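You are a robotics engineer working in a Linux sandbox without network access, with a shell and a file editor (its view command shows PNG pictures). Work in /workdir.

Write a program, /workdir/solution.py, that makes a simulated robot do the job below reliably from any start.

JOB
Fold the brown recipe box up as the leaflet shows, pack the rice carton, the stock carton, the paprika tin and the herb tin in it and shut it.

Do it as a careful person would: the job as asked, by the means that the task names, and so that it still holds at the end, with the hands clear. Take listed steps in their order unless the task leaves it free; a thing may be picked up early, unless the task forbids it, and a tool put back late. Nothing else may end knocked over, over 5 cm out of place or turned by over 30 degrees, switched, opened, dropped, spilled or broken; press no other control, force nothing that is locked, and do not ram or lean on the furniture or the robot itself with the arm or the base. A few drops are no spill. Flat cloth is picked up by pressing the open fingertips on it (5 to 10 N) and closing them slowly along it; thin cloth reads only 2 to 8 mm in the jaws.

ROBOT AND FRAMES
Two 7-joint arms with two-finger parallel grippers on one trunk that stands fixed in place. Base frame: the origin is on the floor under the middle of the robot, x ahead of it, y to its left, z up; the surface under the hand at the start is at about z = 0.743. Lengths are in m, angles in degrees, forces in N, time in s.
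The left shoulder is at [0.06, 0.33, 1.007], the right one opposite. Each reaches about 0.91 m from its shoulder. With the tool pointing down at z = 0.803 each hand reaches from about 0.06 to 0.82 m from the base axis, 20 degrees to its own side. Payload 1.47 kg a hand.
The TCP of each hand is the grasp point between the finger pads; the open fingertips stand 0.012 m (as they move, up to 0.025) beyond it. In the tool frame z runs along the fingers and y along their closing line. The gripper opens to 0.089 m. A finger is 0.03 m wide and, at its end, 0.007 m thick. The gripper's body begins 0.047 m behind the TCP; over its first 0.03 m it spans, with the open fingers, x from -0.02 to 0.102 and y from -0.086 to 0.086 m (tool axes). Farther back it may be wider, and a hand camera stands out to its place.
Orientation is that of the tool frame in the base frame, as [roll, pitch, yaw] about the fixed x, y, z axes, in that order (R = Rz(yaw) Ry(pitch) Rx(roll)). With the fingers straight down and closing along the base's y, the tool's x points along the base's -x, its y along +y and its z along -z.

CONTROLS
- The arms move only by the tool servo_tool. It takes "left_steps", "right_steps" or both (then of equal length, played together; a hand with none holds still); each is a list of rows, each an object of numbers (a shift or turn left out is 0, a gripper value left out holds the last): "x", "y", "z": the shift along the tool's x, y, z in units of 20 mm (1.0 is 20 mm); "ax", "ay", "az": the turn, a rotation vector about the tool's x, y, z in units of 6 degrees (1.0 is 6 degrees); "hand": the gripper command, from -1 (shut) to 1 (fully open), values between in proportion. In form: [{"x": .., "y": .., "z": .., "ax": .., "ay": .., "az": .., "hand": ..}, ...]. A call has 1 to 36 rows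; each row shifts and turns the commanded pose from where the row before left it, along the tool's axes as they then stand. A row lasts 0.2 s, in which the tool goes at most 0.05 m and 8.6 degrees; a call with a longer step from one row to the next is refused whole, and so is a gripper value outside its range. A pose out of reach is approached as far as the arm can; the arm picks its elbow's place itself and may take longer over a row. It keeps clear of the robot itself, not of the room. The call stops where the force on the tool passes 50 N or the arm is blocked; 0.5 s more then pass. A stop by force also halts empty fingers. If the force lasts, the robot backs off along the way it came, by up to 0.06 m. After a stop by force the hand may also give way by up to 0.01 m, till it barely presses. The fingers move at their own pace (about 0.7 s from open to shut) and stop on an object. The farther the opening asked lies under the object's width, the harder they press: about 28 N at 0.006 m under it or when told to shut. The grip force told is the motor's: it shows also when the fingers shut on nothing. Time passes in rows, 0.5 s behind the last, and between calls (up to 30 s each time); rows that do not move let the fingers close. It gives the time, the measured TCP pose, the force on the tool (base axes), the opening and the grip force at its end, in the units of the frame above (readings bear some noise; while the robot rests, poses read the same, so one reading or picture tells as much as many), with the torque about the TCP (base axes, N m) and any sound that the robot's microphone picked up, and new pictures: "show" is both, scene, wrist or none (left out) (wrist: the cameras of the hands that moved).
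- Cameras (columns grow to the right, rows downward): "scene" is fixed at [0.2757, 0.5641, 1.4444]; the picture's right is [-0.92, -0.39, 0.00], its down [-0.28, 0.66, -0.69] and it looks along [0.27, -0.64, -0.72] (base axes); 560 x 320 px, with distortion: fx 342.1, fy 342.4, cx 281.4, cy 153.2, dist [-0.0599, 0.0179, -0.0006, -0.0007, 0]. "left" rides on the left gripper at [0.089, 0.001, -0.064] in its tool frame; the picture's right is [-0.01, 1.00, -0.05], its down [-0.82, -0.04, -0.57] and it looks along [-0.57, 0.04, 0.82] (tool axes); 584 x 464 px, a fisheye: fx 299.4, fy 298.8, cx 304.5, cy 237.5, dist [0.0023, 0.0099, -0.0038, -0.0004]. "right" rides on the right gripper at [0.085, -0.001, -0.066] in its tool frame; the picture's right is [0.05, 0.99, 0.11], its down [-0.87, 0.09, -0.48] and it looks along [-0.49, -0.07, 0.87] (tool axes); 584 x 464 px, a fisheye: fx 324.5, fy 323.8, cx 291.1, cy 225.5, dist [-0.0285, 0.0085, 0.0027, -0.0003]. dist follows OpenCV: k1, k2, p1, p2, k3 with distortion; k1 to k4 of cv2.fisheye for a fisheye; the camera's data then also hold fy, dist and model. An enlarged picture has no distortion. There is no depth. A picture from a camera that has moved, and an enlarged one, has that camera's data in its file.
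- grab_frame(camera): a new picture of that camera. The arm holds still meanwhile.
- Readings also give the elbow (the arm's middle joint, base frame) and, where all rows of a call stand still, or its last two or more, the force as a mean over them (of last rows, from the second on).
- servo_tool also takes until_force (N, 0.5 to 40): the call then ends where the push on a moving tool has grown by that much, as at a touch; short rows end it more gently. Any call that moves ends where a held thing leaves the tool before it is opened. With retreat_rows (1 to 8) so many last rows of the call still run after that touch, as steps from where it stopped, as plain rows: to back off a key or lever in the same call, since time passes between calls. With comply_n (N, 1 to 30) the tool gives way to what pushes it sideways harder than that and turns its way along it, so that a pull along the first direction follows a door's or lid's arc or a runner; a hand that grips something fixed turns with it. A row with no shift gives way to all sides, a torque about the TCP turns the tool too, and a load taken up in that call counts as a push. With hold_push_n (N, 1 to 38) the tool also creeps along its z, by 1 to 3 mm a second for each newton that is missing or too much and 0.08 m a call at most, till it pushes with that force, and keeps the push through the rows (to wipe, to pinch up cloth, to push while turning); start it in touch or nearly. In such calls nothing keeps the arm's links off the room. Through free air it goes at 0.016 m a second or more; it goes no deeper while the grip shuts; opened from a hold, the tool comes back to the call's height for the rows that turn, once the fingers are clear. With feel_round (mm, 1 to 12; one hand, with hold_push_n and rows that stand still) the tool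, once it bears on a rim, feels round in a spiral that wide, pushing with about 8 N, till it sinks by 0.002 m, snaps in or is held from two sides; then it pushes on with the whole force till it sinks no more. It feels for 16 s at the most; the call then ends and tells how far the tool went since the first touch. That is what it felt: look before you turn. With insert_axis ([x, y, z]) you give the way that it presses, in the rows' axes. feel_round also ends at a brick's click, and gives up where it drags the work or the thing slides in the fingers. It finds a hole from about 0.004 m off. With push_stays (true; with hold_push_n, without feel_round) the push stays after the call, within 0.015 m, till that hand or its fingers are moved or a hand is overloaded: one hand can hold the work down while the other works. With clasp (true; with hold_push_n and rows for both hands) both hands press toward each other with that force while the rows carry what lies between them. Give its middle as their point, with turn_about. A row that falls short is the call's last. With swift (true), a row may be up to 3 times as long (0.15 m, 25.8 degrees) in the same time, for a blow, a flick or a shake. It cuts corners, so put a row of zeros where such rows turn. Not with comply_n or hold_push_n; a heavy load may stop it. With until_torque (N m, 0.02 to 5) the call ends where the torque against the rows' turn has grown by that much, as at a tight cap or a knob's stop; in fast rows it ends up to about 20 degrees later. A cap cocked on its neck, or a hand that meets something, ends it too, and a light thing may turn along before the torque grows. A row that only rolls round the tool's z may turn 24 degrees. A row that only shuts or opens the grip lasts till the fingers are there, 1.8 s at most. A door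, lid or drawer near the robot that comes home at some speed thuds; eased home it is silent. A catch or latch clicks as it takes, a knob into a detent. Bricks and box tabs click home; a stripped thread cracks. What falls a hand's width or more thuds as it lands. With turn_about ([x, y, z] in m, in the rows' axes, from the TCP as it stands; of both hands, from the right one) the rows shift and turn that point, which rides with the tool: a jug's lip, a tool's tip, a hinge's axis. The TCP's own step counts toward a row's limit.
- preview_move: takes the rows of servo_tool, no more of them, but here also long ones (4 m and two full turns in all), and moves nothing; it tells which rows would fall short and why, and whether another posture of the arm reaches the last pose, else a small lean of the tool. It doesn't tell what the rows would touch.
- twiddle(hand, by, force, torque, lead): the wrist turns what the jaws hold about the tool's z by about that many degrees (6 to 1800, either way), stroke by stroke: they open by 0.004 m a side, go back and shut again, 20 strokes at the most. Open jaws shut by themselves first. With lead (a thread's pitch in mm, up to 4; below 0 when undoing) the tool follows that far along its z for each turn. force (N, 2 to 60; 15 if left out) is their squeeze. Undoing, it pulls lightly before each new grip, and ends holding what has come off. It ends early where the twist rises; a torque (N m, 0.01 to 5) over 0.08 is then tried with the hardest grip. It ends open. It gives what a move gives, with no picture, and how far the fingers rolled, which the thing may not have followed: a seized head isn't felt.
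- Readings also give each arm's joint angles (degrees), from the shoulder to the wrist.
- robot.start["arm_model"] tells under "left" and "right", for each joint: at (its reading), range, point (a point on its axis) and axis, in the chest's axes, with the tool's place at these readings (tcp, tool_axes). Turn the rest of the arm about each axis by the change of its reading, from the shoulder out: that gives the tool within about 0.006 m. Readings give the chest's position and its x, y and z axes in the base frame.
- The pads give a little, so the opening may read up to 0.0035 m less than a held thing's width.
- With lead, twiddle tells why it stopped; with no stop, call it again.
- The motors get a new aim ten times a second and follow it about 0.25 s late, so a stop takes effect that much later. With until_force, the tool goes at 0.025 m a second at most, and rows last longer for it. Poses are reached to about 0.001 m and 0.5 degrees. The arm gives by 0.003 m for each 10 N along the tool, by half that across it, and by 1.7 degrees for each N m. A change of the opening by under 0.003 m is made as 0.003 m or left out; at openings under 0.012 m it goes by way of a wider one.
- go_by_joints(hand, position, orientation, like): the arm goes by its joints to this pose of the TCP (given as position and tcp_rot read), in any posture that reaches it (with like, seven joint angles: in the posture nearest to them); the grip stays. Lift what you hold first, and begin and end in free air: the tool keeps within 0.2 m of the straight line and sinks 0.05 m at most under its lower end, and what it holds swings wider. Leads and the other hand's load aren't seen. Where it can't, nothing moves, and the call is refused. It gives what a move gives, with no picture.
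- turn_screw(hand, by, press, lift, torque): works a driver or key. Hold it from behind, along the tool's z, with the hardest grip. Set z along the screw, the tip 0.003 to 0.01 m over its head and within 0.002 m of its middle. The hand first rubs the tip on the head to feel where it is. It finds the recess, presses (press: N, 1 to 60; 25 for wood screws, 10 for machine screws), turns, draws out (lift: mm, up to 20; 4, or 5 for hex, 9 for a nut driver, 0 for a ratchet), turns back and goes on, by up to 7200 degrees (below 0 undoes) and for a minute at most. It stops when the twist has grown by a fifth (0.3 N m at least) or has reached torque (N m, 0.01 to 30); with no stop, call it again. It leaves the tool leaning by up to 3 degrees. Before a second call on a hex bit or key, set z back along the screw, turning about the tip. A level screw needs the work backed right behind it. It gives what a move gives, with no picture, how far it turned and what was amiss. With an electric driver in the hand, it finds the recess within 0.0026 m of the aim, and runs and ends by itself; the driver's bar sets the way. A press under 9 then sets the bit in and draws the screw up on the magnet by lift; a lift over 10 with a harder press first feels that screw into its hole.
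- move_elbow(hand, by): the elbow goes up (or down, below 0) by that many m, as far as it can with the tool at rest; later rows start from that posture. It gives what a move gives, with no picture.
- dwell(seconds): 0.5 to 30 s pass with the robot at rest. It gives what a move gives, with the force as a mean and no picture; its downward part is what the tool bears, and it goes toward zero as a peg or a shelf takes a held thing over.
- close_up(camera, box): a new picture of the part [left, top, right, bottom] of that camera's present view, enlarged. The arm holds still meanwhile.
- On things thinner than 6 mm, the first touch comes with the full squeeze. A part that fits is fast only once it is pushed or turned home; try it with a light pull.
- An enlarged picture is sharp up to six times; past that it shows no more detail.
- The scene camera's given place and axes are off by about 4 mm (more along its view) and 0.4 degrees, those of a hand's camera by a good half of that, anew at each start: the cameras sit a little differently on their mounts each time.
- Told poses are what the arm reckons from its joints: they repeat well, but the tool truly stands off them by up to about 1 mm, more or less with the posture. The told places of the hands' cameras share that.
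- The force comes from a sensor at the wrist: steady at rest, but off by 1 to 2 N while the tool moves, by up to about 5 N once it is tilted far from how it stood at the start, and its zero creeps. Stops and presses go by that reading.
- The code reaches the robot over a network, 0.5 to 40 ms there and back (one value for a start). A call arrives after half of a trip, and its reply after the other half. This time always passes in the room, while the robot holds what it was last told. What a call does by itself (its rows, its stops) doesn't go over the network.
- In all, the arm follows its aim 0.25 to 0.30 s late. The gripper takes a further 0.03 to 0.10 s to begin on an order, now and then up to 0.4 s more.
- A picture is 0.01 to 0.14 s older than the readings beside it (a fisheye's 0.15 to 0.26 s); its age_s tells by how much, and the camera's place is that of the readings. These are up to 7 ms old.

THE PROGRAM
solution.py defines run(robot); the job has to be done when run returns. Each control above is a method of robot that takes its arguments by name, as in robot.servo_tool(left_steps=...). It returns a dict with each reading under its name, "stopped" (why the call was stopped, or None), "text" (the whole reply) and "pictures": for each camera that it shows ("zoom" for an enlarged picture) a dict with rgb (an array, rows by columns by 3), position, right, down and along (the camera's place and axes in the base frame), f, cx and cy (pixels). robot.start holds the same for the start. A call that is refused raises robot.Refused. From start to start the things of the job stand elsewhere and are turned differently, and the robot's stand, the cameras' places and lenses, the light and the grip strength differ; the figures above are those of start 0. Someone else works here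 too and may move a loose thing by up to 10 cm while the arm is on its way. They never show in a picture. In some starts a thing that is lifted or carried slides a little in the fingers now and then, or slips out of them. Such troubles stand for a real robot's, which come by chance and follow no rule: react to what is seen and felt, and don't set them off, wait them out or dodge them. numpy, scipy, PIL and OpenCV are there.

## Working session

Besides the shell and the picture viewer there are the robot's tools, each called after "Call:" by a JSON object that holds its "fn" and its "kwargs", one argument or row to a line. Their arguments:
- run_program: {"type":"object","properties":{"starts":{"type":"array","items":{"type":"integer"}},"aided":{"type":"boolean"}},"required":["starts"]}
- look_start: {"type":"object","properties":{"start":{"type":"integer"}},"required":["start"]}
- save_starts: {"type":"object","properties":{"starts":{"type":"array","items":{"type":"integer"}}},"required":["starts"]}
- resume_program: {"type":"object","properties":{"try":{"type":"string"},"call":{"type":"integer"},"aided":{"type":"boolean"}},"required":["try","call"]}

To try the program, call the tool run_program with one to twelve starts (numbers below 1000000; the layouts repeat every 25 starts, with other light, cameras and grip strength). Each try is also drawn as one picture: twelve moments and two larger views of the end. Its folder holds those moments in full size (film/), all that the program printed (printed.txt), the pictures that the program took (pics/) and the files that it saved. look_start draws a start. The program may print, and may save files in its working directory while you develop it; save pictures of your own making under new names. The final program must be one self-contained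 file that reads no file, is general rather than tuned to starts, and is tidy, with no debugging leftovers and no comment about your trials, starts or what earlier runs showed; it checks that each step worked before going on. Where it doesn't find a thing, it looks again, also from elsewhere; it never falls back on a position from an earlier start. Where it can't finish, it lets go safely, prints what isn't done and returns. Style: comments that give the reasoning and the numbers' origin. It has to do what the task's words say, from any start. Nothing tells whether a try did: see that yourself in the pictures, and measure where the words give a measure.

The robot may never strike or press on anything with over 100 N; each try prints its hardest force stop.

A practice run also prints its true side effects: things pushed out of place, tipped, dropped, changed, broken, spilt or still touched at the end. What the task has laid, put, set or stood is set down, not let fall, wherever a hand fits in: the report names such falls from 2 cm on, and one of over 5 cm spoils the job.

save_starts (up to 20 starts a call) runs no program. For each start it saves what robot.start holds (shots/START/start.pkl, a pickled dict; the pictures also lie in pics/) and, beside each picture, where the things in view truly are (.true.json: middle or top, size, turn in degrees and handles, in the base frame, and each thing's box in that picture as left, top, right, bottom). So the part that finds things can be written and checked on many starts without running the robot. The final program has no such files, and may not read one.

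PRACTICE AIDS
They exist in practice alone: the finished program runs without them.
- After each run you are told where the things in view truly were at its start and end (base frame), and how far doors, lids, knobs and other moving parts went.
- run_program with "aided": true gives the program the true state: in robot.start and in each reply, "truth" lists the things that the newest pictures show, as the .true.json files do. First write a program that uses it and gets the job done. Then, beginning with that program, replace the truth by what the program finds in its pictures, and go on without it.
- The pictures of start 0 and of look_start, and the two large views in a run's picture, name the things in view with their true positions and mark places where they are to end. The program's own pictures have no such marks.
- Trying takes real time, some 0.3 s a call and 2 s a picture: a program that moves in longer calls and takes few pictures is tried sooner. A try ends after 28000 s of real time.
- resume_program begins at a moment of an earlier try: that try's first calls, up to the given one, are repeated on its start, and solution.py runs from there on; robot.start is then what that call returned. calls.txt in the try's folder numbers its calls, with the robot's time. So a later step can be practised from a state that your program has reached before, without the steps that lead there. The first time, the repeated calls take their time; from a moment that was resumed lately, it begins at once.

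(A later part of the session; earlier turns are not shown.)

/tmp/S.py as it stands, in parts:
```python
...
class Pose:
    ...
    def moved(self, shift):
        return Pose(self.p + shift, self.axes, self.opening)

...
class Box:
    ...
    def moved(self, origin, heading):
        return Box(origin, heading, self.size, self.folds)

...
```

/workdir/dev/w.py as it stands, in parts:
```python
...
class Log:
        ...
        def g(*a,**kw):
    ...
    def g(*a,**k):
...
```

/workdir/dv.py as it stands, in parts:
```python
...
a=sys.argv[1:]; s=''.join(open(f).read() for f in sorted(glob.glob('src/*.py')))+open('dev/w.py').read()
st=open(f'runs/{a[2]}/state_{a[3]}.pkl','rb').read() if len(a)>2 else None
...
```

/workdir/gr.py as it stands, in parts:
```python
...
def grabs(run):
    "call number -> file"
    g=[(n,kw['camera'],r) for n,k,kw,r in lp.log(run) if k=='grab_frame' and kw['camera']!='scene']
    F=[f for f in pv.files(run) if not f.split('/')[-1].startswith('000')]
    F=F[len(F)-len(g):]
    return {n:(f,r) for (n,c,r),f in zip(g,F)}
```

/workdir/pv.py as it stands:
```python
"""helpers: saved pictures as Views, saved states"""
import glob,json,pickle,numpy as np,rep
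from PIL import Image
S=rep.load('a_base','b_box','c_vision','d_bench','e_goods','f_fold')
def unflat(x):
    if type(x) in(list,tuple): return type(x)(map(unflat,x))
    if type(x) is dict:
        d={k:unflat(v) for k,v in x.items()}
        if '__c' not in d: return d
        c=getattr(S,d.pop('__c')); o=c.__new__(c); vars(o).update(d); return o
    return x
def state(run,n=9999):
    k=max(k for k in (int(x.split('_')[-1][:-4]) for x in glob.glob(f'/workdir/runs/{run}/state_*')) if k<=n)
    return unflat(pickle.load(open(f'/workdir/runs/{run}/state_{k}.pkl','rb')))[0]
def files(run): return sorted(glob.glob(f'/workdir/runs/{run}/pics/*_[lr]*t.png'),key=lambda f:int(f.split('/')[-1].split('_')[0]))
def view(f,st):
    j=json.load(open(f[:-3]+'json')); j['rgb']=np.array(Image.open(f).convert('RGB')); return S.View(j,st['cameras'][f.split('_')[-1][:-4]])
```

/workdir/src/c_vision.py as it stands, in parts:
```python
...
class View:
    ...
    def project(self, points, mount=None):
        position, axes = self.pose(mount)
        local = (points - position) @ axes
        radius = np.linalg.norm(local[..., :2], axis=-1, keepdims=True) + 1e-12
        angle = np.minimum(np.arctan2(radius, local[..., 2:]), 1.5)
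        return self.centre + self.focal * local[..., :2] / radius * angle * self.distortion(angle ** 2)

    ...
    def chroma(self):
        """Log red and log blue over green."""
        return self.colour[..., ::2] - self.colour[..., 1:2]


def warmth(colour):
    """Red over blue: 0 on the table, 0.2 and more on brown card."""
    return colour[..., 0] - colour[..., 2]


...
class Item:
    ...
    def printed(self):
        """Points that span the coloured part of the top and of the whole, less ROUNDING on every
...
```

View /workdir/v/a.png

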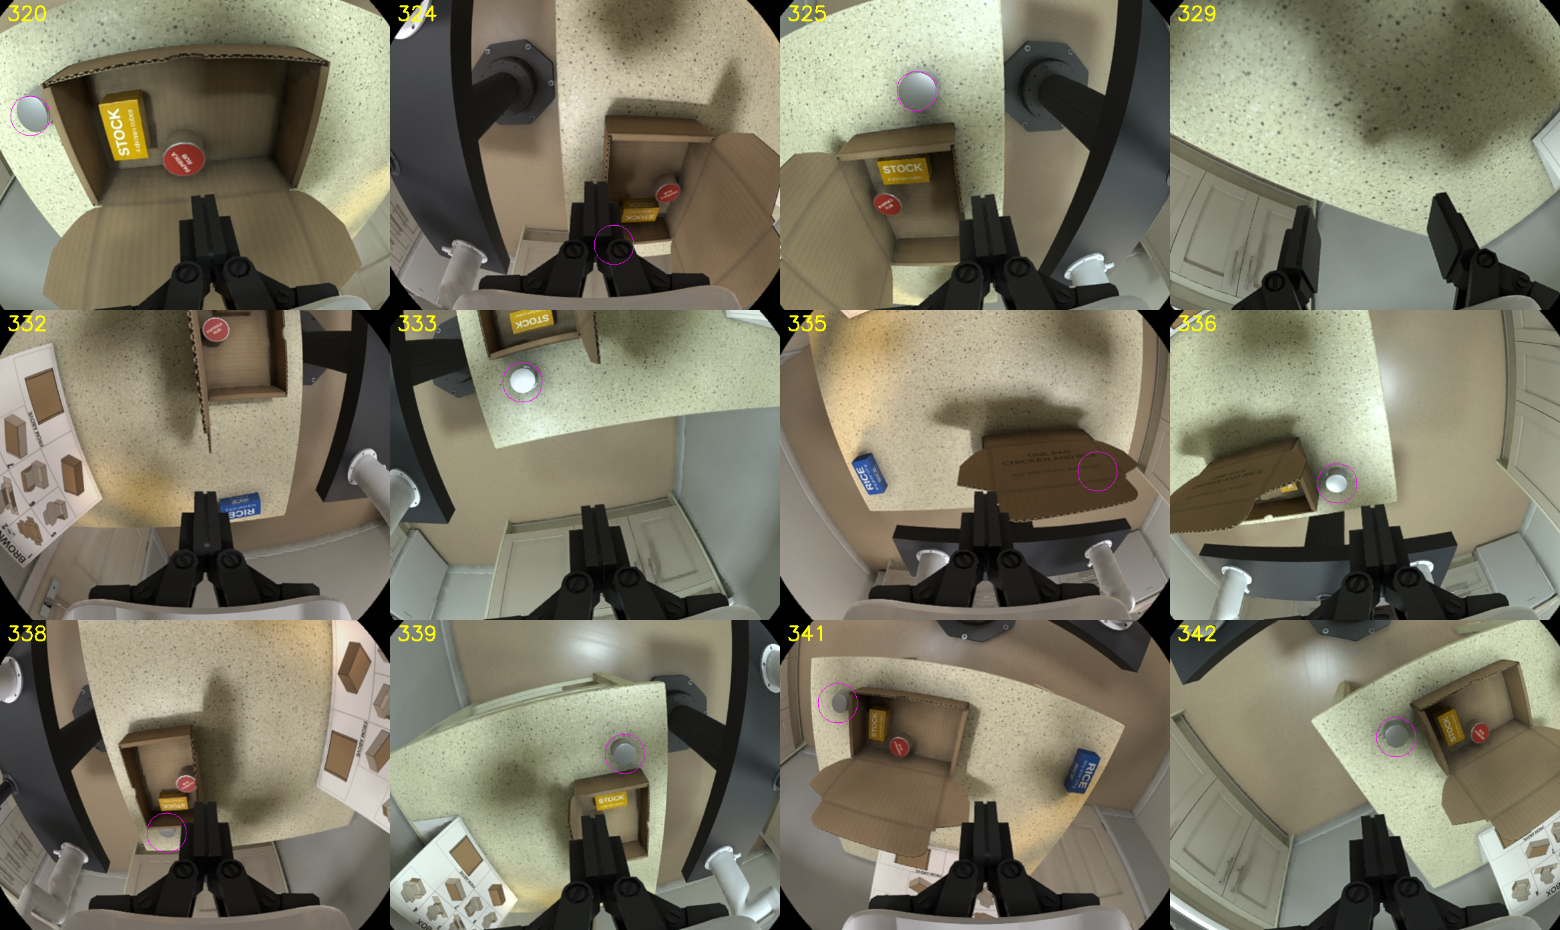

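```bash
cd /workdir && cat src/e_goods.py
```

```text
# ---------------------------------------------------------------- moving the goods

# Goods are carried just high enough to pass over the others, which are about 30 mm high.
LIFT = 0.042
# This far under an item's width is a firm hold short of the full squeeze.
SQUEEZE = 0.005
# The microphone sticks out 57 mm behind the fingers. To keep it off the lid and its wings, a
# hand leans forward by this much, or works this far in front of the back wall.
OFF_LID = (0, -8)
BEFORE_LID = 0.088


def reach_left(hand, pose):
    """How much farther the arm could stretch. By the arm's model the wrist joint lies 0.247 m
    behind the TCP and 0.076 m off the tool's axis, and comes 0.637 m from the shoulder."""
    wrist = pose.p - 0.247 * pose.axes[:, 2] - vec(0.06, -SIDE[hand] * 0.33, 1.007)
    along = wrist @ pose.axes[:, 2]
    return 0.637 - np.hypot(along, np.linalg.norm(wrist - along * pose.axes[:, 2]) - 0.076)


def lid_room(box, pose):
    """Seen from above, the gap between the upright lid with its wings and the hand's camera,
    body, microphone and knuckles, which are taken as discs of 30 mm radius."""
    if "back" not in box.folds:
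        return np.inf
    knuckle = 0.024 + 0.36 * pose.opening
    discs = vec((0.09, 0), (0.03, 0), (-0.03, 0), (0, knuckle), (0, -knuckle))
    across, back, _ = ((pose.p + at_height(discs, -0.09) @ pose.axes.T - box.origin) @ box.axes).T
    return np.hypot(np.maximum(np.abs(across) - box.length / 2 - 0.7 * box.height, 0), back - box.width / 2).min() - 0.03


def around_lid(bench, hand, goal, z):
    """A route at a height: straight if that clears the lid, else out to a lane beside the box,
    where the hand has room to turn, along it and in again."""
    route, box = bench.arms.route, bench.box
    room = [lid_room(box, pose) for pose in route(hand, goal, z)]
    if min(room) > min(0.015, room[0] - 0.001):
        return route(hand, goal, z)
    out, lane = box.way(hand, 1, 0, 0), box.at(hand, box.length / 2 + box.height + 0.115, 0, 0)
    first, last = (pose.moved(out * max(0.0, (lane - pose.tip) @ out) + UP * max(0.0, z - pose.tip[2]))
                   for pose in (bench.arms.aim[hand], goal))
    return route(hand, first, z) + route(hand, last, z, first) + route(hand, goal, z, last)


def travel(bench, hand, goal):
    bench.arms.move(hand, *around_lid(bench, hand, goal, bench.level + 0.09))
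    bench.arms.settle(hand)


def waiting(bench, hand):
    """The pose in which a hand is clear of all that the other does with the goods."""
    return Pose((0.4, -SIDE[hand] * 0.33, bench.level + 0.22), hand_axes(hand, (0, 0), 45), 0.0)


def overlap(a, b):
    """The area (square m) that two convex outlines share."""
    return cv2.intersectConvexConvex(*(cv2.convexHull(np.float32(outline[:, :2])) for outline in (a, b)))[0]


class Grasp:
    """How a hand holds an item: across its width, with the fingertips a depth below its top and
    a shift behind its middle, and leaning backward (against the item's heading)."""

    def __init__(self, hand, depth, lean=0.0, shift=0.0):
        self.hand, self.depth, self.lean, self.shift = hand, depth, lean, shift

    def spin(self, item):
        return (-SIDE[self.hand] * item.heading + 45) % 360 - 45

    def pose(self, item, opening):
        """The TCP is the same for every opening, so opening and shutting do not drag the item."""
        ahead = vec(cos(item.heading), sin(item.heading), 0)
        axes = hand_axes(self.hand, -self.lean * ahead, self.spin(item))
        low = max(item.size[2] - self.depth, 0.005 + FINGER_WIDTH / 2 * abs(sin(self.lean)))
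        return Pose(item.foot + UP * low - self.shift * ahead - axes[:, 2] * tip_reach(item.size[1]), axes, opening)

    def possible(self, bench, item):
        """In reach and clear of the lid. The last joint turns 175 degrees either way from where
        the camera faces away from the shoulder; 20 of them are left for the elbow's wandering."""
        inward = np.degrees(np.arctan2(0.33 + SIDE[self.hand] * item.foot[1], item.foot[0] - 0.06))
        pose = self.pose(item, item.size[1] + 0.02)
        return (abs(self.spin(item) + inward - 180) < 155 and reach_left(self.hand, pose) > 0.012
                and lid_room(bench.box, pose) > 0.01)

    def facing(self, bench, item):
        """The item with that of its equal headings which leaves most room for the fingers, and
        then needs least turning. None if they have no room at all."""
        things = [other.outline() for other in bench.items.values() if other.name != item.name]
        things += bench.box.outlines()[:1]

        def room(option):
            return sum(not any(overlap(with_fingers(option, margin)[1], thing) for thing in things)
                       for margin in (0.0, 0.004, 0.008))

        headings = np.arange(0, 360, 15) if item.round else item.heading + np.array([0, 180])
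        options = [option for option in (item.moved(item.foot, heading) for heading in headings)
                   if self.possible(bench, option) and room(option)]
        return min(options, key=lambda option: (-room(option), abs(self.spin(option) - 45)), default=None)


def nearer_hand(bench, item):
    return "right" if (item.foot - bench.box.origin * ("back" in bench.box.folds))[1] < 0 else "left"


def pick(bench, name, grasp):
    """Takes an item, after a last look from right above it. False if it has been moved or was
    not caught; bench.items then holds what is known of its place."""
    arms, hand, item = bench.arms, grasp.hand, grasp.facing(bench, bench.items[name])
    wide = min(OPEN, item.size[1] + 0.02)

    def look_from_above():
        travel(bench, OTHER[hand], waiting(bench, OTHER[hand]))
        travel(bench, hand, grasp.pose(item, wide).moved(UP * 0.07))
        views = bench.views([hand])
        return fit_item(views, item) or search_item(views, item)

    def look_all_over():
        travel(bench, hand, waiting(bench, hand))
        return bench.search(name)

    seen = look_from_above()
    if not seen:
        seen = look_all_over()
        if np.linalg.norm(seen.foot - item.foot) <= 0.02:
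            seen = look_from_above() or seen
    bench.items[name] = seen
    if np.linalg.norm(seen.foot - item.foot) > 0.02:
        return False
    item = seen.moved(seen.foot, item.heading + (0 if item.round else wrap(seen.heading - item.heading, 180)))
    if not grasp.possible(bench, item):
        return False
    around = grasp.pose(item, wide)
    arms.move(hand, around.moved(UP * 0.045), around.moved(UP * (grasp.depth + 0.008)), step=0.012)
    if not arms.move(hand, around, until_force=6):
        # The item may be a few millimetres narrower than it looks.
        for narrower in (0.0, 0.0031, 0.0062):
            arms.move(hand, around.opened(item.size[1] - narrower - SQUEEZE))
            if holding(arms, hand) and arms.reply[hand + "_grasp_force"] > 9:
                bench.items[name], arms.carrier = item, hand
                return True
        arms.move(hand, around)
    arms.shift(hand, UP * 0.06)
    bench.items[name] = look_all_over()
    return False


def holding(arms, hand):
    return arms.reply[hand + "_grasp_force"] > 5 and arms.measured(hand).opening > arms.aim[hand].opening + 0.0008


def carry(bench, hand, path):
    """Carries the held item along a path. False if it slips out."""
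    arms = bench.arms
    try:
        arms.move(hand, *path, step=0.025)
        arms.settle(hand)
    except Trouble:
        if holding(arms, hand):
            raise
    if not holding(arms, hand):
        arms.carrier = None
    return arms.carrier is not None


def release(arms, hand):
    arms.carrier = None
    arms.move(hand, arms.aim[hand].opened(arms.aim[hand].opening + 2 * SQUEEZE))
    arms.shift(hand, UP * 0.03, step=0.008)


def set_down(bench, grasp, goal, way_back):
    """Lowers the held item until it bears on its support and lets go. False if it slipped out,
    or if something is in the way; then it is taken back to where it stood."""
    arms, hand = bench.arms, grasp.hand
    down = grasp.pose(goal, arms.aim[hand].opening)
    arms.move(hand, down.moved(-UP * 0.004), until_force=3)
    arrived = holding(arms, hand) and arms.measured(hand).p[2] < down.p[2] + 0.016
    if arrived:
        bench.items[goal.name] = goal
    elif holding(arms, hand) and carry(bench, hand, way_back):
        arms.move(hand, grasp.pose(bench.items[goal.name], down.opening).moved(-UP * 0.004), until_force=3)
    release(arms, hand)
    return arrived


def with_fingers(item, margin=0.0):
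    """Outlines of an item and of the room that the opened fingers need beside it."""
    fingers = Item("fingers", item.foot, item.heading, vec(FINGER_WIDTH, item.size[1] + 0.046, 0) + 2 * margin)
    return [item.outline(), fingers.outline()]


def free_spot(bench, grasp, item, taboo):
    """The nearest place for an item that is clear of the taboo cells, the table's edges and the
    other goods. One that an upright hand does not reach counts as far, for it has to be fetched."""
    others = [other for other in bench.items.values() if other.name != item.name]
    for_item = taboo | (bench.table.depth(MAP) < 0.012) | footprint(sum(map(with_fingers, others), []), 0.01)
    for_fingers = footprint([other.outline() for other in others], 0.01)
    middle, best = MAP[len(MAP) // 2, MAP.shape[1] // 2], (np.inf, None)
    for heading in bench.table.heading + np.arange(0, 360, 45):
        body, fingers = with_fingers(item.moved((*middle, bench.level), heading))
        clash = sum(cv2.filter2D(np.float32(cells_used), -1, np.float32(footprint([outline])))
                    for cells_used, outline in ((for_item, body), (for_fingers, fingers)))
        spots = MAP[::2, ::2][clash[::2, ::2] < 0.5]
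        distances = np.linalg.norm(spots - item.foot[:2], axis=1)
        for index in np.argsort(distances):
            goal = item.moved((*spots[index], bench.level), heading)
            cost = distances[index] + abs(grasp.spin(goal) - 45) / 9000
            if cost > best[0]:
                break
            if grasp.possible(bench, goal):
                cost += reach_left(grasp.hand, Grasp(grasp.hand, grasp.depth).pose(goal, 0.0)) < 0.018
                best = min(best, (cost, goal), key=lambda option: option[0])
    return best[1]


def parking(bench, name, taboo):
    """The most upright grasp that takes an item to a free spot, and that spot; leaning toward
    the robot adds reach. If the item is hemmed in, a neighbour goes first."""
    loose = [item for item in bench.items.values() if item.name not in bench.packed]
    for item in sorted(loose, key=lambda other: np.linalg.norm(other.foot - bench.items[name].foot)):
        for lean in (0, 12, -12, 24, -24, 36, -36, 48, -48):
            grasp = Grasp(nearer_hand(bench, item), 0.02, lean)
            goal = grasp.facing(bench, item) and free_spot(bench, grasp, item, taboo)
            if goal:
                return grasp, goal
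    raise Trouble(f"no hand can get the {name} to a free spot")


def set_aside(bench, name, taboo):
    for _ in range(6):
        grasp, goal = parking(bench, name, taboo)
        if pick(bench, goal.name, grasp):
            start = bench.arms.aim[grasp.hand]
            path = around_lid(bench, grasp.hand, grasp.pose(goal, start.opening).moved(UP * 0.02), start.tip[2] + LIFT)
            if carry(bench, grasp.hand, path) and set_down(bench, grasp, goal, path[::-1]) and goal.name == name:
                return
    raise Trouble(f"the {name} could not be moved aside")


def shove(bench, hand, item, shift):
    """Pushes a packed item sideways along the floor with the flat of the shut fingers."""
    arms, way = bench.arms, unit(shift)
    # The rib on the finger's back begins 9 mm up, so 15 mm below the top it is the rib that pushes.
    behind = item.foot + UP * (item.size[2] - 0.015) - way * (item.size[1] / 2 + finger_thickness(0.0))
    touching = bench.box.pose(hand, behind, (0, -12) if item.round else (0, 0))
    ready = touching.moved(-way * 0.004)
    arms.move(hand, ready.moved(UP * 0.07), ready.moved(UP * 0.03), step=0.02)
    if not arms.move(hand, ready, until_force=5):
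        arms.move(hand, touching.moved(shift), ready.moved(shift), step=0.004)
        bench.items[item.name] = item.moved(item.foot + shift, item.heading)
    arms.shift(hand, UP * 0.03)


def drag(bench, hand, item, shift):
    """Slides a packed item by a press on its top, so light that the box stays where it is."""
    arms, box = bench.arms, bench.box
    near_lid = max((item.foot + step - box.origin) @ box.axes[:, 1] for step in (0, shift)) > box.width / 2 - 0.075
    bench.go({hand: box.pose(hand, item.foot + UP * item.size[2], (0, -12 * near_lid)).backed(-UP, 0.008)})
    if arms.move(hand, arms.aim[hand].moved(-UP * 0.02), until_force=2):
        bench.press_down(hand, 4, 0.006)
        arms.shift(hand, shift + 0.001 * unit(shift), step=0.003)
        bench.items[item.name] = item.moved(item.foot + shift, item.heading)
    arms.shift(hand, UP * 0.02)


def berth(bench, name):
    """Where an item is set down in the box, the shift by which it is then pushed, and the depth
    of the grasp. The stock goes along one side wall, the tins beside it near the front and the
    back, the rice along the other side. Fingers need more room than the goods, so the first
    three are set down with room to spare and then pushed up close. The rice comes last: one
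    finger goes between the tins. 13 mm stay free at the sides for the lid's wings."""
    box, item = bench.box, bench.items[name]
    stock, rice = bench.items["stock carton"], bench.items["rice carton"]
    side, wall = nearer_hand(bench, stock), box.length / 2 - 0.0085
    tin = max(other.size[1] for other in bench.items.values() if other.round)

    def finger_room(goods, depth):
        return finger_thickness(box.height - goods.size[2] + depth) + 0.004

    spare = 2 * wall - 0.013 - stock.size[1] - tin - rice.size[1] - 0.004
    rice_depth = next((d for d in (0.018, 0.016, 0.014, 0.012) if finger_room(rice, d) < spare - 0.003), 0.010)
    gap = max(0.0, spare - finger_room(rice, rice_depth)) / 4
    if item is rice:
        depth, back = rice_depth, 0.002
        first = last = -wall + finger_room(rice, depth) + gap + rice.size[1] / 2
    elif item is stock:
        depth, back = 0.013, 0.002
        last = wall - 0.013 - gap - stock.size[1] / 2
        first = min(last, wall - finger_room(stock, depth) - 0.004 - stock.size[1] / 2)
    else:
        depth, room = 0.015, (box.width - item.size[1] - CARD) / 2
        back = 0.007 - room if any(bench.items[other].round for other in bench.packed) else room - 0.004
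        last = wall - 0.013 - 2 * gap - stock.size[1] - 0.001 - tin / 2
        first = min(last, last + gap - 0.018)
    return item.moved(box.at(side, first, back, CARD), box.heading), box.way(side, last - first, 0, 0), depth


def put_in(bench, name, grasp):
    """Carries the held item low over the table to the box's side, looks whether the box is still
    where it was, and takes the item over the wall to its berth."""
    hand, start = grasp.hand, bench.arms.aim[grasp.hand]

    def over():
        return grasp.pose(berth(bench, name)[0], start.opening).moved(UP * (bench.box.height + 0.015))

    beside = over().turned(over().p, UP, -SIDE[hand] * 25).moved(
        bench.box.at(hand, bench.box.length / 2 + 0.07, -0.025, CARD) - berth(bench, name)[0].foot)
    low = start.tip[2] + LIFT
    path = around_lid(bench, hand, beside.moved(UP * (low - beside.tip[2])), low) + [beside]
    if not carry(bench, hand, path):
        return False
    bench.locate([hand])
    return carry(bench, hand, [over()]) and set_down(bench, grasp, berth(bench, name)[0], [over()] + path[::-1])


def look_inside(bench, hand, names):
    """Those of the named goods that are seen in the box, from right over its front wall. A place
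    that is known to 2 or 3 mm from setting the item down is only replaced if it is clearly wrong."""
    box, inside = bench.box, []
    travel(bench, hand, box.pose(hand, box.at(hand, 0, box.width / 2 - 0.07, 0.13), OFF_LID))
    views = bench.views([hand])
    views[0].allow_for_shade()
    for name in names:
        known = bench.items[name]
        guess = known.moved((*known.foot[:2], bench.level + CARD), box.heading)
        seen = fit_item(views, guess) or search_item(views, guess)
        if seen and (np.abs((seen.foot - box.origin) @ box.axes) < np.array(box.size) / 2).all():
            inside.append(name)
            if np.linalg.norm(seen.foot - known.foot) > 0.008:
                bench.items[name] = seen
    return inside


def stow(bench, hand, name):
    """Brings an item that lies in the box to its final place."""
    goal, push, _ = berth(bench, name)
    for _ in range(3):
        item = bench.items[name]
        if np.linalg.norm(goal.foot - item.foot) > 0.008:
            drag(bench, hand, item, goal.foot - item.foot)
            look_inside(bench, hand, [name])
    if np.linalg.norm(push) > 0.002:
        shove(bench, hand, bench.items[name], push)
    bench.packed.append(name)


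def pack_item(bench, name):
    for _ in range(8):
        hand = nearer_hand(bench, bench.items[name])
        # One tin goes right by the upright lid, so tins are held leaning away from it.
        grasp = Grasp(hand, berth(bench, name)[2], *((10, 0.005) if bench.items[name].round else ()))
        if not grasp.facing(bench, bench.items[name]):
            set_aside(bench, name, footprint(bench.box.outlines(), 0.07))
        elif pick(bench, name, grasp):
            # What slips out of the fingers on the way may have fallen into the box, too.
            placed = put_in(bench, name, grasp)
            if look_inside(bench, hand, [name]) or placed:
                stow(bench, hand, name)
                return hand
            bench.look()
    raise Trouble(f"the {name} could not be packed")


def pack(bench):
    for name in ("stock carton", "paprika tin", "herb tin", "rice carton"):
        hand = pack_item(bench, name)
    # The lid's tuck goes down behind the front wall, and goods creep that way whenever the box slides.
    box = bench.box
    look_inside(bench, hand, bench.packed)
    for item in list(bench.items.values()):
        gap = ((item.outline() - box.origin) @ box.axes[:, 1]).min() + (box.width - CARD) / 2
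        if gap < 0.008:
            drag(bench, hand, item, (0.015 - gap) * box.axes[:, 1])
```

```bash
cd /workdir && n=0; for d in runs/0[4-7]*; do if [ -f $d/dev.txt ] && grep -q "> pack_item" $d/dev.txt; then n=$((n+1)); fi; done; echo runs with packing $n; cat > /tmp/a.py <<'E'
import glob,lp,re,os,numpy as np
for d in sorted(glob.glob('runs/0[4-7]*')):
    if not os.path.exists(d+'/log.pkl'): continue
    try: L=lp.log(d[5:])
    except Exception as e: continue
    prev=None
    for n,k,kw,r in L:
        if isinstance(r,dict) and r.get('stopped') and 'left the tool' in r['stopped']:
            w=[prev[h+'_width'] for h in('left','right')]; g=[prev[h+'_grasp_force'] for h in('left','right')]
            i=int(np.argmax(np.array(g)*(np.array(w)>0.025)))
            if w[i]>0.025 and g[i]>5: 
                h=('left','right')[i]
                print(d[5:],n,r['stopped'][:60],w[i],g[i],np.round(prev[h+'_position'],3),np.round(r[h+'_position'],3),round(r['time_s']-prev['time_s'],1))
        if isinstance(r,dict) and 'left_width' in r: prev=r
E
python - < /tmp/a.py
```

```text
runs with packing 63
051_start200 307 stopped in row 5 (left hand): the held thing left the tool;  0.0491 14.9 [0.7 0.1 0.8] [0.7 0.2 0.8] 1.4
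051_start223 228 stopped in row 14 (right hand): the held thing left the tool 0.0396 16.0 [ 0.5 -0.3  0.8] [ 0.5 -0.2  0.8] 3.1
051_start223 311 stopped in row 28 (left hand): the held thing left the tool; 0.0485 9.1 [0.6 0.4 0.8] [0.5 0.3 0.8] 5.9
056_start213 235 stopped in row 28 (left hand): the held thing left the tool; 0.0448 18.3 [0.7 0.3 0.8] [0.4 0.2 0.9] 6.1
056_start219 220 stopped in row 3 (right hand): the held thing left the tool; 0.0367 12.3 [ 0.5 -0.2  0.9] [ 0.5 -0.1  0.9] 1.3
060_start226 243 stopped in row 5 (right hand): the held thing left the tool; 0.0477 16.6 [ 0.6 -0.2  0.8] [ 0.6 -0.3  0.8] 1.3
060_start227 26 stopped in row 6 (left hand): the held thing left the tool;  0.0516 13.1 [0.5 0.2 0.8] [0.6 0.2 0.8] 1.5
060_start227 297 stopped in row 7 (left hand): the held thing left the tool;  0.0516 13.6 [0.7 0.2 0.8] [0.7 0.2 0.8] 1.9
060_start234 225 stopped in row 30 (right hand): the held thing left the tool 0.0376 13.5 [ 0.7 -0.4  0.8] [ 0.5 -0.2  0.8] 6.3
060_start235 311 stopped in row 5 (left hand): the held thing left the tool;  0.0527 15.1 [0.6 0.4 0.8] [0.6 0.4 0.8] 1.5
063_start231 235 stopped in row 9 (left hand): the held thing left the tool;  0.04 11.5 [0.5 0.3 0.8] [0.5 0.3 0.8] 2.1
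063_start231 291 stopped in row 15 (right hand): the held thing left the tool 0.0479 18.6 [ 0.7 -0.3  0.8] [ 0.5 -0.3  0.8] 3.2
063_start231 304 stopped in row 14 (right hand): the held thing left the tool 0.0479 19.3 [ 0.6 -0.3  0.8] [ 0.5 -0.2  0.8] 3.5
063_start231 352 stopped in row 5 (left hand): the held thing left the tool;  0.0464 15.5 [0.7 0.2 0.8] [0.7 0.2 0.8] 1.1
073_start233 246 stopped in row 2 (right hand): the held thing left the tool; 0.0504 22.3 [ 0.5 -0.1  0.8] [ 0.5 -0.1  0.8] 2.0
078_start301 38 stopped in row 8 (left hand): the held thing left the tool;  0.0391 14.6 [0.5 0.3 0.8] [0.6 0.4 0.8] 1.9
078_start304 277 stopped in row 5 (left hand): the held thing left the tool;  0.0439 18.1 [0.6 0.4 0.8] [0.6 0.4 0.8] 1.5
078_start304 318 stopped in row 6 (right hand): the held thing left the tool; 0.0445 17.1 [ 0.5 -0.1  0.9] [ 0.4 -0.   0.9] 2.0
```

```bash
cd /workdir && cat > /tmp/a.py <<'E'
import pv,gr,numpy as np,cv2
S=pv.S
run='078_start304'
G=gr.grabs(run); st=pv.state(run,325)
ns=[n for n in sorted(G) if n>=318]
z=st['box'].origin[2]
tiles=[]
it=st['items']['herb tin'].moved((0.467,-0.122,z),0); print(it.size,[c.white for c in st['cameras'].values()])
for n in (320,325,333,336,338,339,341,342):
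    v=pv.view(G[n][0],st)
    p=v.project(it.foot[None]+S.UP*it.size[2])[0].astype(int)
    m=np.zeros(v.valid.shape,np.uint8); cv2.fillConvexPoly(m,v.project(it.printed()[0]).astype(np.int32),1)
    c=v.chroma[m>0]; print(n,c.mean(0).round(2),c.std(0).round(2),v.rgb[m>0].mean(0).round())
    w=np.clip(128-cv2.blur(S.warmth(v.colour),(3,3))*600,0,255)
    pad=lambda a:cv2.copyMakeBorder(a,60,60,60,60,0)[p[1]+10:p[1]+110,p[0]+10:p[0]+110]
    tiles.append(cv2.resize(np.vstack([pad(v.rgb),np.dstack([pad(w)]*3)]).astype(np.uint8),None,fx=1.9,fy=1.9))
cv2.imwrite('v/a.png',np.hstack(tiles)[...,::-1])
E
python - < /tmp/a.py; cat dev/w.py; cat dv.py
```

```text
[0. 0. 0.] [array([166.3, 155.6, 128.7]), array([178.1, 184.7, 156.7])]
320 [-0.   0.1] [0. 0.] [159. 172. 169.]
325 [-0.   0.1] [0. 0.] [133. 143. 140.]
333 [-0.   0.2] [0. 0.] [225. 241. 244.]
336 [-0.   0.2] [0. 0.] [205. 221. 222.]
338 [-0.   0.1] [0. 0.] [130. 127. 123.]
339 [-0.   0.1] [0. 0.] [113. 121. 118.]
341 [-0.   0.1] [0. 0.] [112. 109. 103.]
342 [-0.   0.1] [0. 0.] [105. 109. 101.]


# ---- dev wrapper: logs to dev.txt, makes no calls of its own
import pickle, time, traceback
np.set_printoptions(precision=1, suppress=True, linewidth=250)
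def say(*a):
    with open('dev.txt','a') as o: print(f'[{LOG.n} {LOG.t:.0f}s]',*a,file=o)
class Log:
    def __init__(s,r): s.r=r; s.n=N0; s.start=r.start; s.Refused=r.Refused; s.t=0; s.T={}; s.fresh={}
    def __getattr__(s,k):
        f=getattr(s.r,k)
        def g(*a,**kw):
            s.n+=1; r=f(*a,**kw); s.t=r.get('time_s',s.t)
            if k!='grab_frame': s.fresh={}
            for t in (r.get('truth') or []) if r.get('pictures') else []: s.T[t['name']]=s.fresh[t['name']]=t
            with open('log.pkl','ab') as o: pickle.dump((s.n,k,kw,{x:v for x,v in r.items() if x!='pictures'}),o)
            if k=='servo_tool':
                ex=[l for l in r['text'].split('\n') if l and not l.startswith(('time','left_','right_','chest','left joints','right joints')) and 'as was asked' not in l and not l.startswith('stops so far')]
                if ex: say('   #',str(ex)[:200])
            return r
        return g
def short(n): return n.replace('brown recipe box ','').replace('wall top','top').replace(' wall','').replace(' flap','')
def compare(b,tag):
    T=LOG.fresh; t=T.get('brown recipe box'); F={short(k):v['now'] for k,v in T.items() if 'now' in v}
    ab=lambda k:''.join(w[0] for w in k.split()) if ' ' in k else k
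    say(tag,'at',b.origin[:2]*1000,'%.1f'%b.heading,'err',t and ((b.origin-t['centre'])[:2]*1000,round(wrap(b.heading-t['yaw']-90),1),t['tilt']),
        ' '.join(f'{ab(k)}={v:.0f}'+(f'({b.folds[k]-v:+.0f})' if k in b.folds else '') for k,v in sorted(F.items()) if abs(v)>1.5))
def hook(owner,name,after=None,save=False):
    f=owner[name] if isinstance(owner,dict) else getattr(owner,name)
    def g(*a,**k):
        if not after: say('>',name,*[x for x in a[1:] if isinstance(x,(str,int,float))])
        if save:
            b=a[0]; st={x:v for x,v in vars(b).items() if x not in('robot','arms','latest')},{x:v for x,v in vars(b.arms).items() if x not in('robot','reply')}
            with contextlib.suppress(Exception): pickle.dump(flat(st),open(f'state_{LOG.n}.pkl','wb'))
        r=f(*a,**k)
        try: after and after(r,*a,**k)
        except Exception as e: say('hook',repr(e))
        return r
    g.__name__=name
    owner.__setitem__(name,g) if isinstance(owner,dict) else setattr(owner,name,g)
def flat(x):
    if type(x) in(list,tuple): return type(x)(map(flat,x))
    if type(x) is dict: return {k:flat(v) for k,v in x.items()}
    if type(x).__name__ in('Pose','Box','Item','Table','Camera','Grasp'): return {'__c':type(x).__name__,**flat(vars(x))}
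    return x
def unflat(x):
    if type(x) in(list,tuple): return type(x)(map(unflat,x))
    if type(x) is dict:
        d={k:unflat(v) for k,v in x.items()}
        if '__c' not in d: return d
        c=globals()[d.pop('__c')]; o=c.__new__(c); vars(o).update(d); return o
    return x
def item_seen(r,views,item,*a,**k):
    t=LOG.fresh.get(item.name) or LOG.T.get(item.name)
    say('  item',item.name,r and (r.foot[:2]*1000,r.size*1000),'err',r and t and ((r.foot-t['centre'])[:2]*1000,0 if r.round else round(wrap(r.heading-t['yaw']-90,180)),(r.size-np.array(t['size'])[[1,0,2]])*1000))
def snap(bench,tag=''):
    b=bench.box; c=SCENE; P=b.origin+UP*0.07-c['position']; z=P@c['along']; u,v=c['cx']+c['f']*(P@c['right'])/z,c['cy']+c['f']*(P@c['down'])/z; r=0.12*c['f']/z
    T={t['name']:t for t in LOG.close_up(camera='scene',box=[int(x) for x in (max(0,u-r*1.7),max(0,v-r),min(560,u+r*1.7),min(320,v+r))]).get('truth') or []}
    f=lambda v:' '.join('%.0f'%x for x in v); t=T.get('brown recipe box'); A=bench.arms
    say(tag,' '.join(f"{h[0].upper()} {f((A.measured(h).tip-b.origin)@b.axes*1000)} F {np.array(A.reply[h+'_force'])@b.axes}" for h in HANDS),
        t and ((np.array(t['centre'])-b.origin)@b.axes*1000,round(wrap(t['yaw']+90-b.heading)),t['tilt']),
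        ' '.join(f"{''.join(w[0] for w in short(k).split()) if ' ' in short(k) else short(k)[:4]}={v['now']:.0f}" for k,v in sorted(T.items()) if short(k) in WATCH),
        ' '.join(f"{k[-8:]} {f(((np.array(v['centre'])-t['centre'])@turn(UP,t['yaw'])*1000))}" for k,v in sorted(T.items()) if short(k) in PLACES and t))
PLACES=()
WATCH=('lid','tuck','front','back')
def split(bench,n,lim=0.007):
    """from now on, long calls are cut into pieces with a picture after each"""
    global SCENE
    SCENE={k:np.array(v) for k,v in LOG.grab_frame(camera='scene')['pictures']['scene'].items() if k in('position','along','right','down','f','cx','cy')}
    play=Arms.play
    def cut(s,paths,step=ROW_SHIFT,**o):
        if step>lim or o: return play(s,paths,step,**o)
        F=s.fill(paths,step)
        for i in range(1,len(F['left']),n):
            play(s,{h:p[i:i+n] for h,p in F.items()}); snap(bench)
    Arms.play=cut
_run=run
def run(robot):
    global LOG,STEPS
    LOG=Log(robot); G=globals()
    hook(G,'fit_box',lambda r,*a,**k:compare(r[0],'  fit %d %.2f'%(len(a[0]),r[1])))
    hook(G,'fit_item',item_seen)
    for n in HOOKS.split():
        if n in G: hook(G,n,save=True)
    STEPS=tuple((n,G.get(f.__name__,f)) for n,f in STEPS)[FIRST:LAST+1]
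    if STATE:
        init=Bench.__init__
        def again(s,r):
            init(s,r); a,b=unflat(pickle.loads(STATE)); vars(s).update(a); vars(s.arms).update(b)
        Bench.__init__=again
    if PRE: STEPS=(('pre',lambda bench:(G.update(bench=bench),exec(PRE,G))),)+STEPS
    try: _run(LOG)
    except Exception: print(traceback.format_exc()[-700:])
    LOG.grab_frame(camera='scene'); say('end',{short(k):round(v['now']) for k,v in LOG.fresh.items() if 'now' in v})
HOOKS='lay_out raise_walls fold_ears fold_sides pack fold_wings slide raise_back_wall raise_front_wall hold_front_wall fold_ear nudge_back_wall clamp_ears stand_side_up roll_side_in take_side_up hold_side_wall fold_side seat_tabs pack_item pick carry shove set_aside fold_wing shut_lid tuck_in set_down drag look_inside'
"""dv.py first last [try call [pre]] -> dev solution.py"""
import sys,glob,py_compile
a=sys.argv[1:]; s=''.join(open(f).read() for f in sorted(glob.glob('src/*.py')))+open('dev/w.py').read()
st=open(f'runs/{a[2]}/state_{a[3]}.pkl','rb').read() if len(a)>2 else None
s+=f'FIRST,LAST,N0,PRE,STATE={a[0]},{a[1]},{a[3] if st else 0},{a[4] if len(a)>4 else None!r},{st!r}\n'
open('solution.py','w').write(s); py_compile.compile('solution.py',doraise=True)
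```

View /workdir/v/a.png

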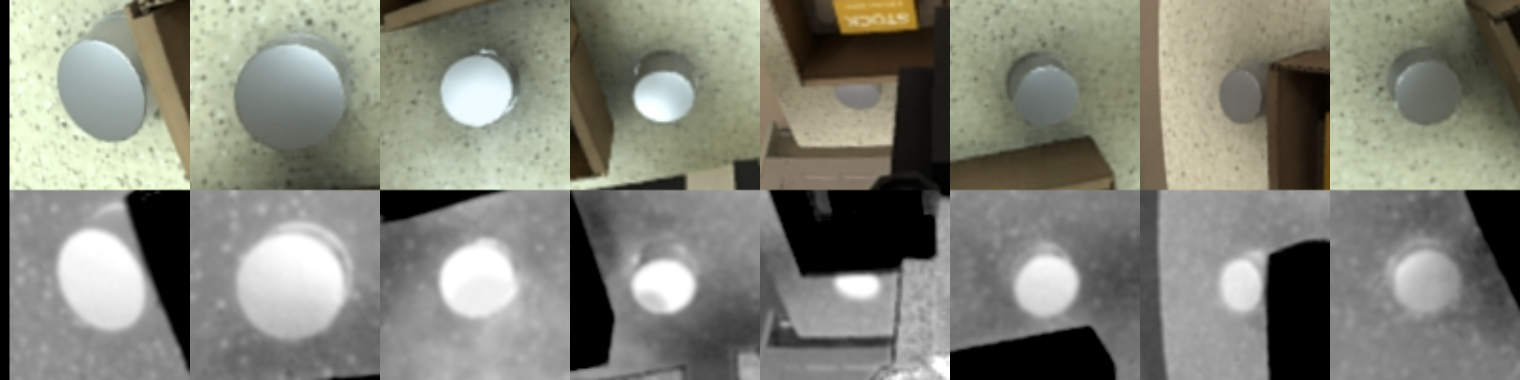

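```bash
cd /workdir && sed -n 1,175p src/f_fold.py
```

```text
# ---------------------------------------------------------------- laying the blank out

# Card cannot be lifted off a table. Its front wall is slid this far over the edge, which
# leaves the floor 20 mm and more inside it.
OVERHANG = 0.038
# The pinching and holding hands have most room and reach with the box this far ahead.
WORK_X = 0.48


def work_places(bench):
    """The blank square to the table's edge and overhanging it, and the place for the later folds."""
    box, table = bench.box, bench.table
    ahead = vec(cos(table.heading), sin(table.heading), 0)
    x = (table.front + box.width / 2 + box.height - OVERHANG) / ahead[0]
    leftward = np.cross(UP, ahead)
    off_middle = (table.depth(vec(x, 0), slice(2, 3)) - table.depth(vec(x, 0), slice(1, 2))) / 2
    at_edge = vec(x, 0, bench.level) + leftward * np.clip(off_middle, -0.04, 0.04)
    return box.moved(at_edge, table.heading), box.moved(at_edge + ahead * max(0.0, WORK_X - x), table.heading)


def on_the_way(bench, goal, share):
    """The blank part of the way to a goal. It turns about the middle of its whole outline, and
    gives way toward the robot where it would touch the leaflet."""
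    box = bench.box
    middle = vec(0, box.width / 2, 0)
    heading = box.heading + share * wrap(goal.heading - box.heading)
    place = (1 - share) * (box.origin + box.axes @ middle) + share * (goal.origin + goal.axes @ middle)
    origin = place - turn(UP, heading - 90) @ middle
    room = bench.table.depth(np.vstack(box.moved(origin, heading).outlines()), slice(3, 4)).min()
    return box.moved(origin + vec(*bench.table.edges[3][0], 0) * max(0.0, 0.01 * sin(180 * share) - room), heading)


def clear_the_way(bench):
    """Sets aside the goods that the blank would sweep, or that lie where a hand comes in low:
    up to 9 cm beyond the side flaps' ends."""
    at_edge, later = work_places(bench)
    outlines = sum((on_the_way(bench, at_edge, share).outlines() for share in np.linspace(0, 1, 30)), [])
    length, width, height = later.size
    outlines.append(np.array([box.at(hand, length / 2 + out, back, 0) for box in (at_edge, later) for hand in HANDS
                              for out, back in ((2 * height + 0.08, -0.11), (2 * height + 0.08, 0.01),
                                                (2 * height + 0.01, width / 2 + 0.045), (0, width / 2 + 0.045))]))
    for name, item in list(bench.items.items()):
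        if (footprint(outlines, 0.004) & footprint([item.outline()])).any():
            set_aside(bench, name, footprint(outlines, 0.012))


def slide(bench, goal):
    """Two fingertips press on the blank, left and right of its middle, and carry it along:
    rubber grips card better than the table does."""
    arms, box = bench.arms, bench.box
    angle = wrap(goal.heading - box.heading)
    middle = box.at("left", 0, 0.02, 0)
    pair = box.moved(middle, -angle / 2)
    bench.go({hand: pair.pose(hand, pair.at(hand, 0.118, 0, CARD + 0.004), spin=35) for hand in HANDS}, 0.05)
    for hand in HANDS:
        bench.press_down(hand, 14, 0.015)
    # The arms and the rubber give, so the card lags by some millimetres.
    shift = goal.at("left", 0, 0.02, 0) - middle
    shift += unit(shift + 1e-9) * min(0.004, np.linalg.norm(shift))
    angle += np.clip(angle, -1.5, 1.5)
    shares = sweep(0, 1, min(0.2, 0.012 / (np.linalg.norm(shift) + 0.002 * abs(angle))))
    arms.play({hand: [arms.aim[hand].turned(middle, UP, share * angle).moved(share * shift) for share in shares]
               for hand in HANDS})
    arms.play({hand: [arms.aim[hand].moved(UP * 0.02)] for hand in HANDS})
    bench.box = goal


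def look_down(bench):
    """Finds the flat blank, whichever way it is turned."""
    x, y, _ = bench.box.at("left", 0, 0.04, 0)
    bench.go({hand: bench.overhead(hand, x - 0.07, 0.15 - SIDE[hand] * y, 20).moved(-UP * 0.08) for hand in HANDS})
    return bench.locate(HANDS)


def lay_out(bench):
    look_down(bench)
    clear_the_way(bench)
    goal = work_places(bench)[0]
    for _ in range(10):
        box = look_down(bench)
        angle, (across, ahead, _) = abs(wrap(goal.heading - box.heading)), (box.origin - goal.origin) @ goal.axes
        if angle < 1.5 and abs(across) < 0.01 and abs(ahead) < 0.004:
            return
        # The two hands keep clear of each other over a turn of 50 degrees.
        slide(bench, on_the_way(bench, goal, 1 / np.ceil(angle / 50 + 1e-6)))
    raise Trouble("the flat box does not slide to the table's edge")


# ---------------------------------------------------------------- front and back walls

# A crease keeps about half of the angle that it is bent to, and a tenth more after 20 s of
# holding. The flat ears stop the front and back walls at 135 degrees, so these stay near 73.
SET_TIME = 22
LEAST_WALL = 67


def raise_back_wall(bench, hand):
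    """A press on the overhanging front wall tips the blank up like a seesaw. The hand goes under
    the lid's wing, the other holds the floor down, and lid and back wall swing over together."""
    arms, box, other = bench.arms, bench.box, OTHER[hand]
    length, width, height = box.size
    radius, outside = height + 0.6 * width, box.way(hand, 0.06, 0, 0)
    # With the fingers 76 mm up, the microphone under the hand passes over the goods.
    first = np.degrees(np.arcsin(0.076 / radius))

    def under(angle):
        # Nearly level fingers, 40 mm in from the wing's end: the wing's own crease is weak.
        tip = box.at(hand, length / 2 - 0.051 + 0.85 * height, width / 2 + radius * cos(angle), radius * sin(angle))
        # The wrist trails toward the robot while the wing is far away.
        trail = np.interp(angle, (first, 75), (16, 0))
        lean = min(72, 70 + angle - first)
        pose = box.pose(hand, tip, (lean * cos(trail), -lean * sin(trail)), 100 + trail)
        return pose.backed(box.way(hand, 0, -sin(angle), cos(angle)))

    if box.folds.get("back", 0) < 40:
        overhang = -bench.table.depth(box.at(other, 0.03, -width / 2 - height, 0), slice(1))
        bench.go({other: bench.hover(other, 0.03, -width / 2 - height + 0.009 - FINGER_WIDTH / 2, (0, 0), 0),
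                  hand: under(first).moved(outside)}, 0.07)
        # The finger overlaps the card by 9 mm and turns that lever by 30 degrees.
        arms.shift(other, -UP * (0.006 + (overhang - 0.009) * 0.58), step=0.003)
        if arms.force(other)[2] < 0.8:
            return
        arms.move(hand, under(first))
        arms.shift(other, UP * 0.034, step=0.005)
    else:
        bench.go({hand: under(first).moved(outside)})
        arms.move(hand, under(first))
    # The holding hand leans back, out of the lid's way, and comes down on the still tilted floor.
    bench.go({other: bench.hover(other, 0.03, -0.034, (0, -46), 25, 0.025)}, 0.05)
    arms.shift(other, -UP * 0.024, step=0.008)
    bench.press_down(other, 32, 0.025)
    arms.move(hand, *[under(angle) for angle in sweep(first, 138, 7)])
    arms.wait(SET_TIME)
    arms.move(hand, *[under(angle) for angle in sweep(138, 62, 8)], under(62).moved(outside))
    box.folds["back"] = 74
    straighten_wing(bench, hand)


def straighten_wing(bench, hand):
    """Lifting the lid has bent its wing forward by some 10 degrees, into the side flap's way.
    A push would take the back wall along, so the wing is pinched and twisted back."""
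    arms, box = bench.arms, bench.box
    length, width, height = box.size
    hinge, out = box.at(hand, length / 2 - 0.0112, width / 2, CARD / 2), box.way(hand, 1, 0, 0)
    upright = box.pose(hand, hinge + out * (0.85 * height - 0.035) + UP * (height + 0.6 * width), (72, 0), 90)
    pinch = upright.turned(hinge, box.axes[:, 0], 76 - 90)
    around = pinch.opened(0.06)
    arms.move(hand, around.moved(out * 0.055), around, around.opened(0.012), pinch)
    arms.wait(0.2)
    arms.move(hand, *[pinch.turned(hinge, box.way(hand, 0, cos(76), sin(76)), SIDE[hand] * angle)
                      for angle in (6, 12, 16, 16, 16, 10, 3)])
    arms.move(hand, pinch.opened(0.012), around, around.moved(out * 0.055))


def raise_front_wall(bench, extra, hand="right"):
    """The narrow side of the leaning fingers is a ramp under the overhanging edge, and carries
    the wall up and over. The other hand holds the floor right behind, so the box does not turn."""
    arms, box, other = bench.arms, bench.box, OTHER[hand]
    _, width, height = box.size

    def below(angle):
        radius = np.interp(angle, (60, 110), (height, height - 0.012))
        beyond = np.interp(angle, (0, 60, 110), (0.030, 0.016, 0.0))
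        pose = box.pose(hand, box.at(hand, 0.024, -width / 2 - radius * cos(angle) - CARD / 2 * sin(angle),
                                     CARD / 2 + radius * sin(angle) - CARD / 2 * cos(angle)), (0, -28), 180)
        return pose.moved(pose.axes @ vec(-FINGER_WIDTH / 2, 0, beyond))

    first, away = max(0.0, box.folds.get("front", 0) - 10), -box.axes[:, 1]
    bench.go({other: bench.hover(other, 0.015, 0.015, (25, 0), 270), hand: below(first).moved(away * 0.02)})
    bench.press_down(other, 30, 0.02)
    arms.move(hand, below(first), step=0.005)
    over = [below(angle).moved(-away * extra * angle / 132) for angle in sweep(first, 132, 8)]
    arms.move(hand, *over)
    arms.wait(SET_TIME)
    arms.move(hand, *over[:-5:-1], over[-4].moved(away * 0.055), step=0.01)
```

```bash
cd /workdir && python lp.py 078_start309 48 62 l; python lp.py 078_start309 54 62 j; tail -5 runs/078_start309/dev.txt | cut -c1-400
```

```text
[197.4 137.9  65.6] [523.1 -40.8 739.1] -5.5
48 78s 19r |L -30.1 -142.2 7.9 w0.0 g23 F 0.2 0.1 -0.1  
49 79s 1r |L -30.1 -141.0 6.7 w0.0 g22 F 0.3 0.2 -0.1  
50 81s 8r |L -28.9 -139.7 -12.5 w0.0 g22 F 0.3 -0.2 4.0  
51 82s 2r |L -29.0 -139.8 -12.6 w0.0 g22 F 0.7 -0.2 3.9  
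52 84s 7r |L -30.1 -141.6 19.4 w0.0 g23 F 0.1 0.4 -0.2  
53 87s 13r |L -29.4 -33.2 41.1 w0.0 g23 F 0.2 0.1 -0.1  
54 88s 4r |L -29.6 -31.8 20.9 w0.0 g23 F -0.6 0.4 6.9  
55 89s 1r |L -30.1 -30.7 16.6 w0.0 g23 F -2.5 -0.4 11.7  
56 90s 1r |L -30.2 -30.5 14.0 w0.0 g23 F -4.0 -1.3 16.0  
57 90s 1r |L -30.0 -30.7 14.3 w0.0 g23 F -1.0 -1.5 5.7  stopped in row 1 (left hand): the force 
58 91s 1r |L -29.9 -30.6 14.4 w0.0 g23 F -1.7 -2.9 5.8  
59 92s 4r |L -30.8 -59.4 39.2 w0.0 g23 F 0.4 0.2 -0.2  
60 94s 4r |L -30.6 -88.7 66.7 w0.0 g23 F 0.2 0.0 -0.2  
61 94s 1r |L -30.7 -88.5 66.8 w0.0 g23 F 0.3 0.0 -0.2  
62 96s 4r |L -30.7 -88.5 66.8 w0.0 g22 F 0.2 -0.1 0.0  
[197.4 137.9  65.6] [523.1 -40.8 739.1] -5.5
54 88s 4r  
55 89s 1r  
56 90s 1r  
57 90s 1r  stopped in row 1 (left hand): the force 
58 91s 1r  
59 92s 4r  
60 94s 4r  
61 94s 1r  
62 96s 4r  
[47 73s]   fit 2 0.82 at [523.  -40.8] -5.5 err None 
[47 73s] > raise_walls
[47 73s] > raise_back_wall right
[57 90s]    # ['stopped in row 1 (left hand): the force on the tool passed its limit at 50 N (the readings are from after the stop); the commanded pose is now the measured one']
[64 97s] end {}
```

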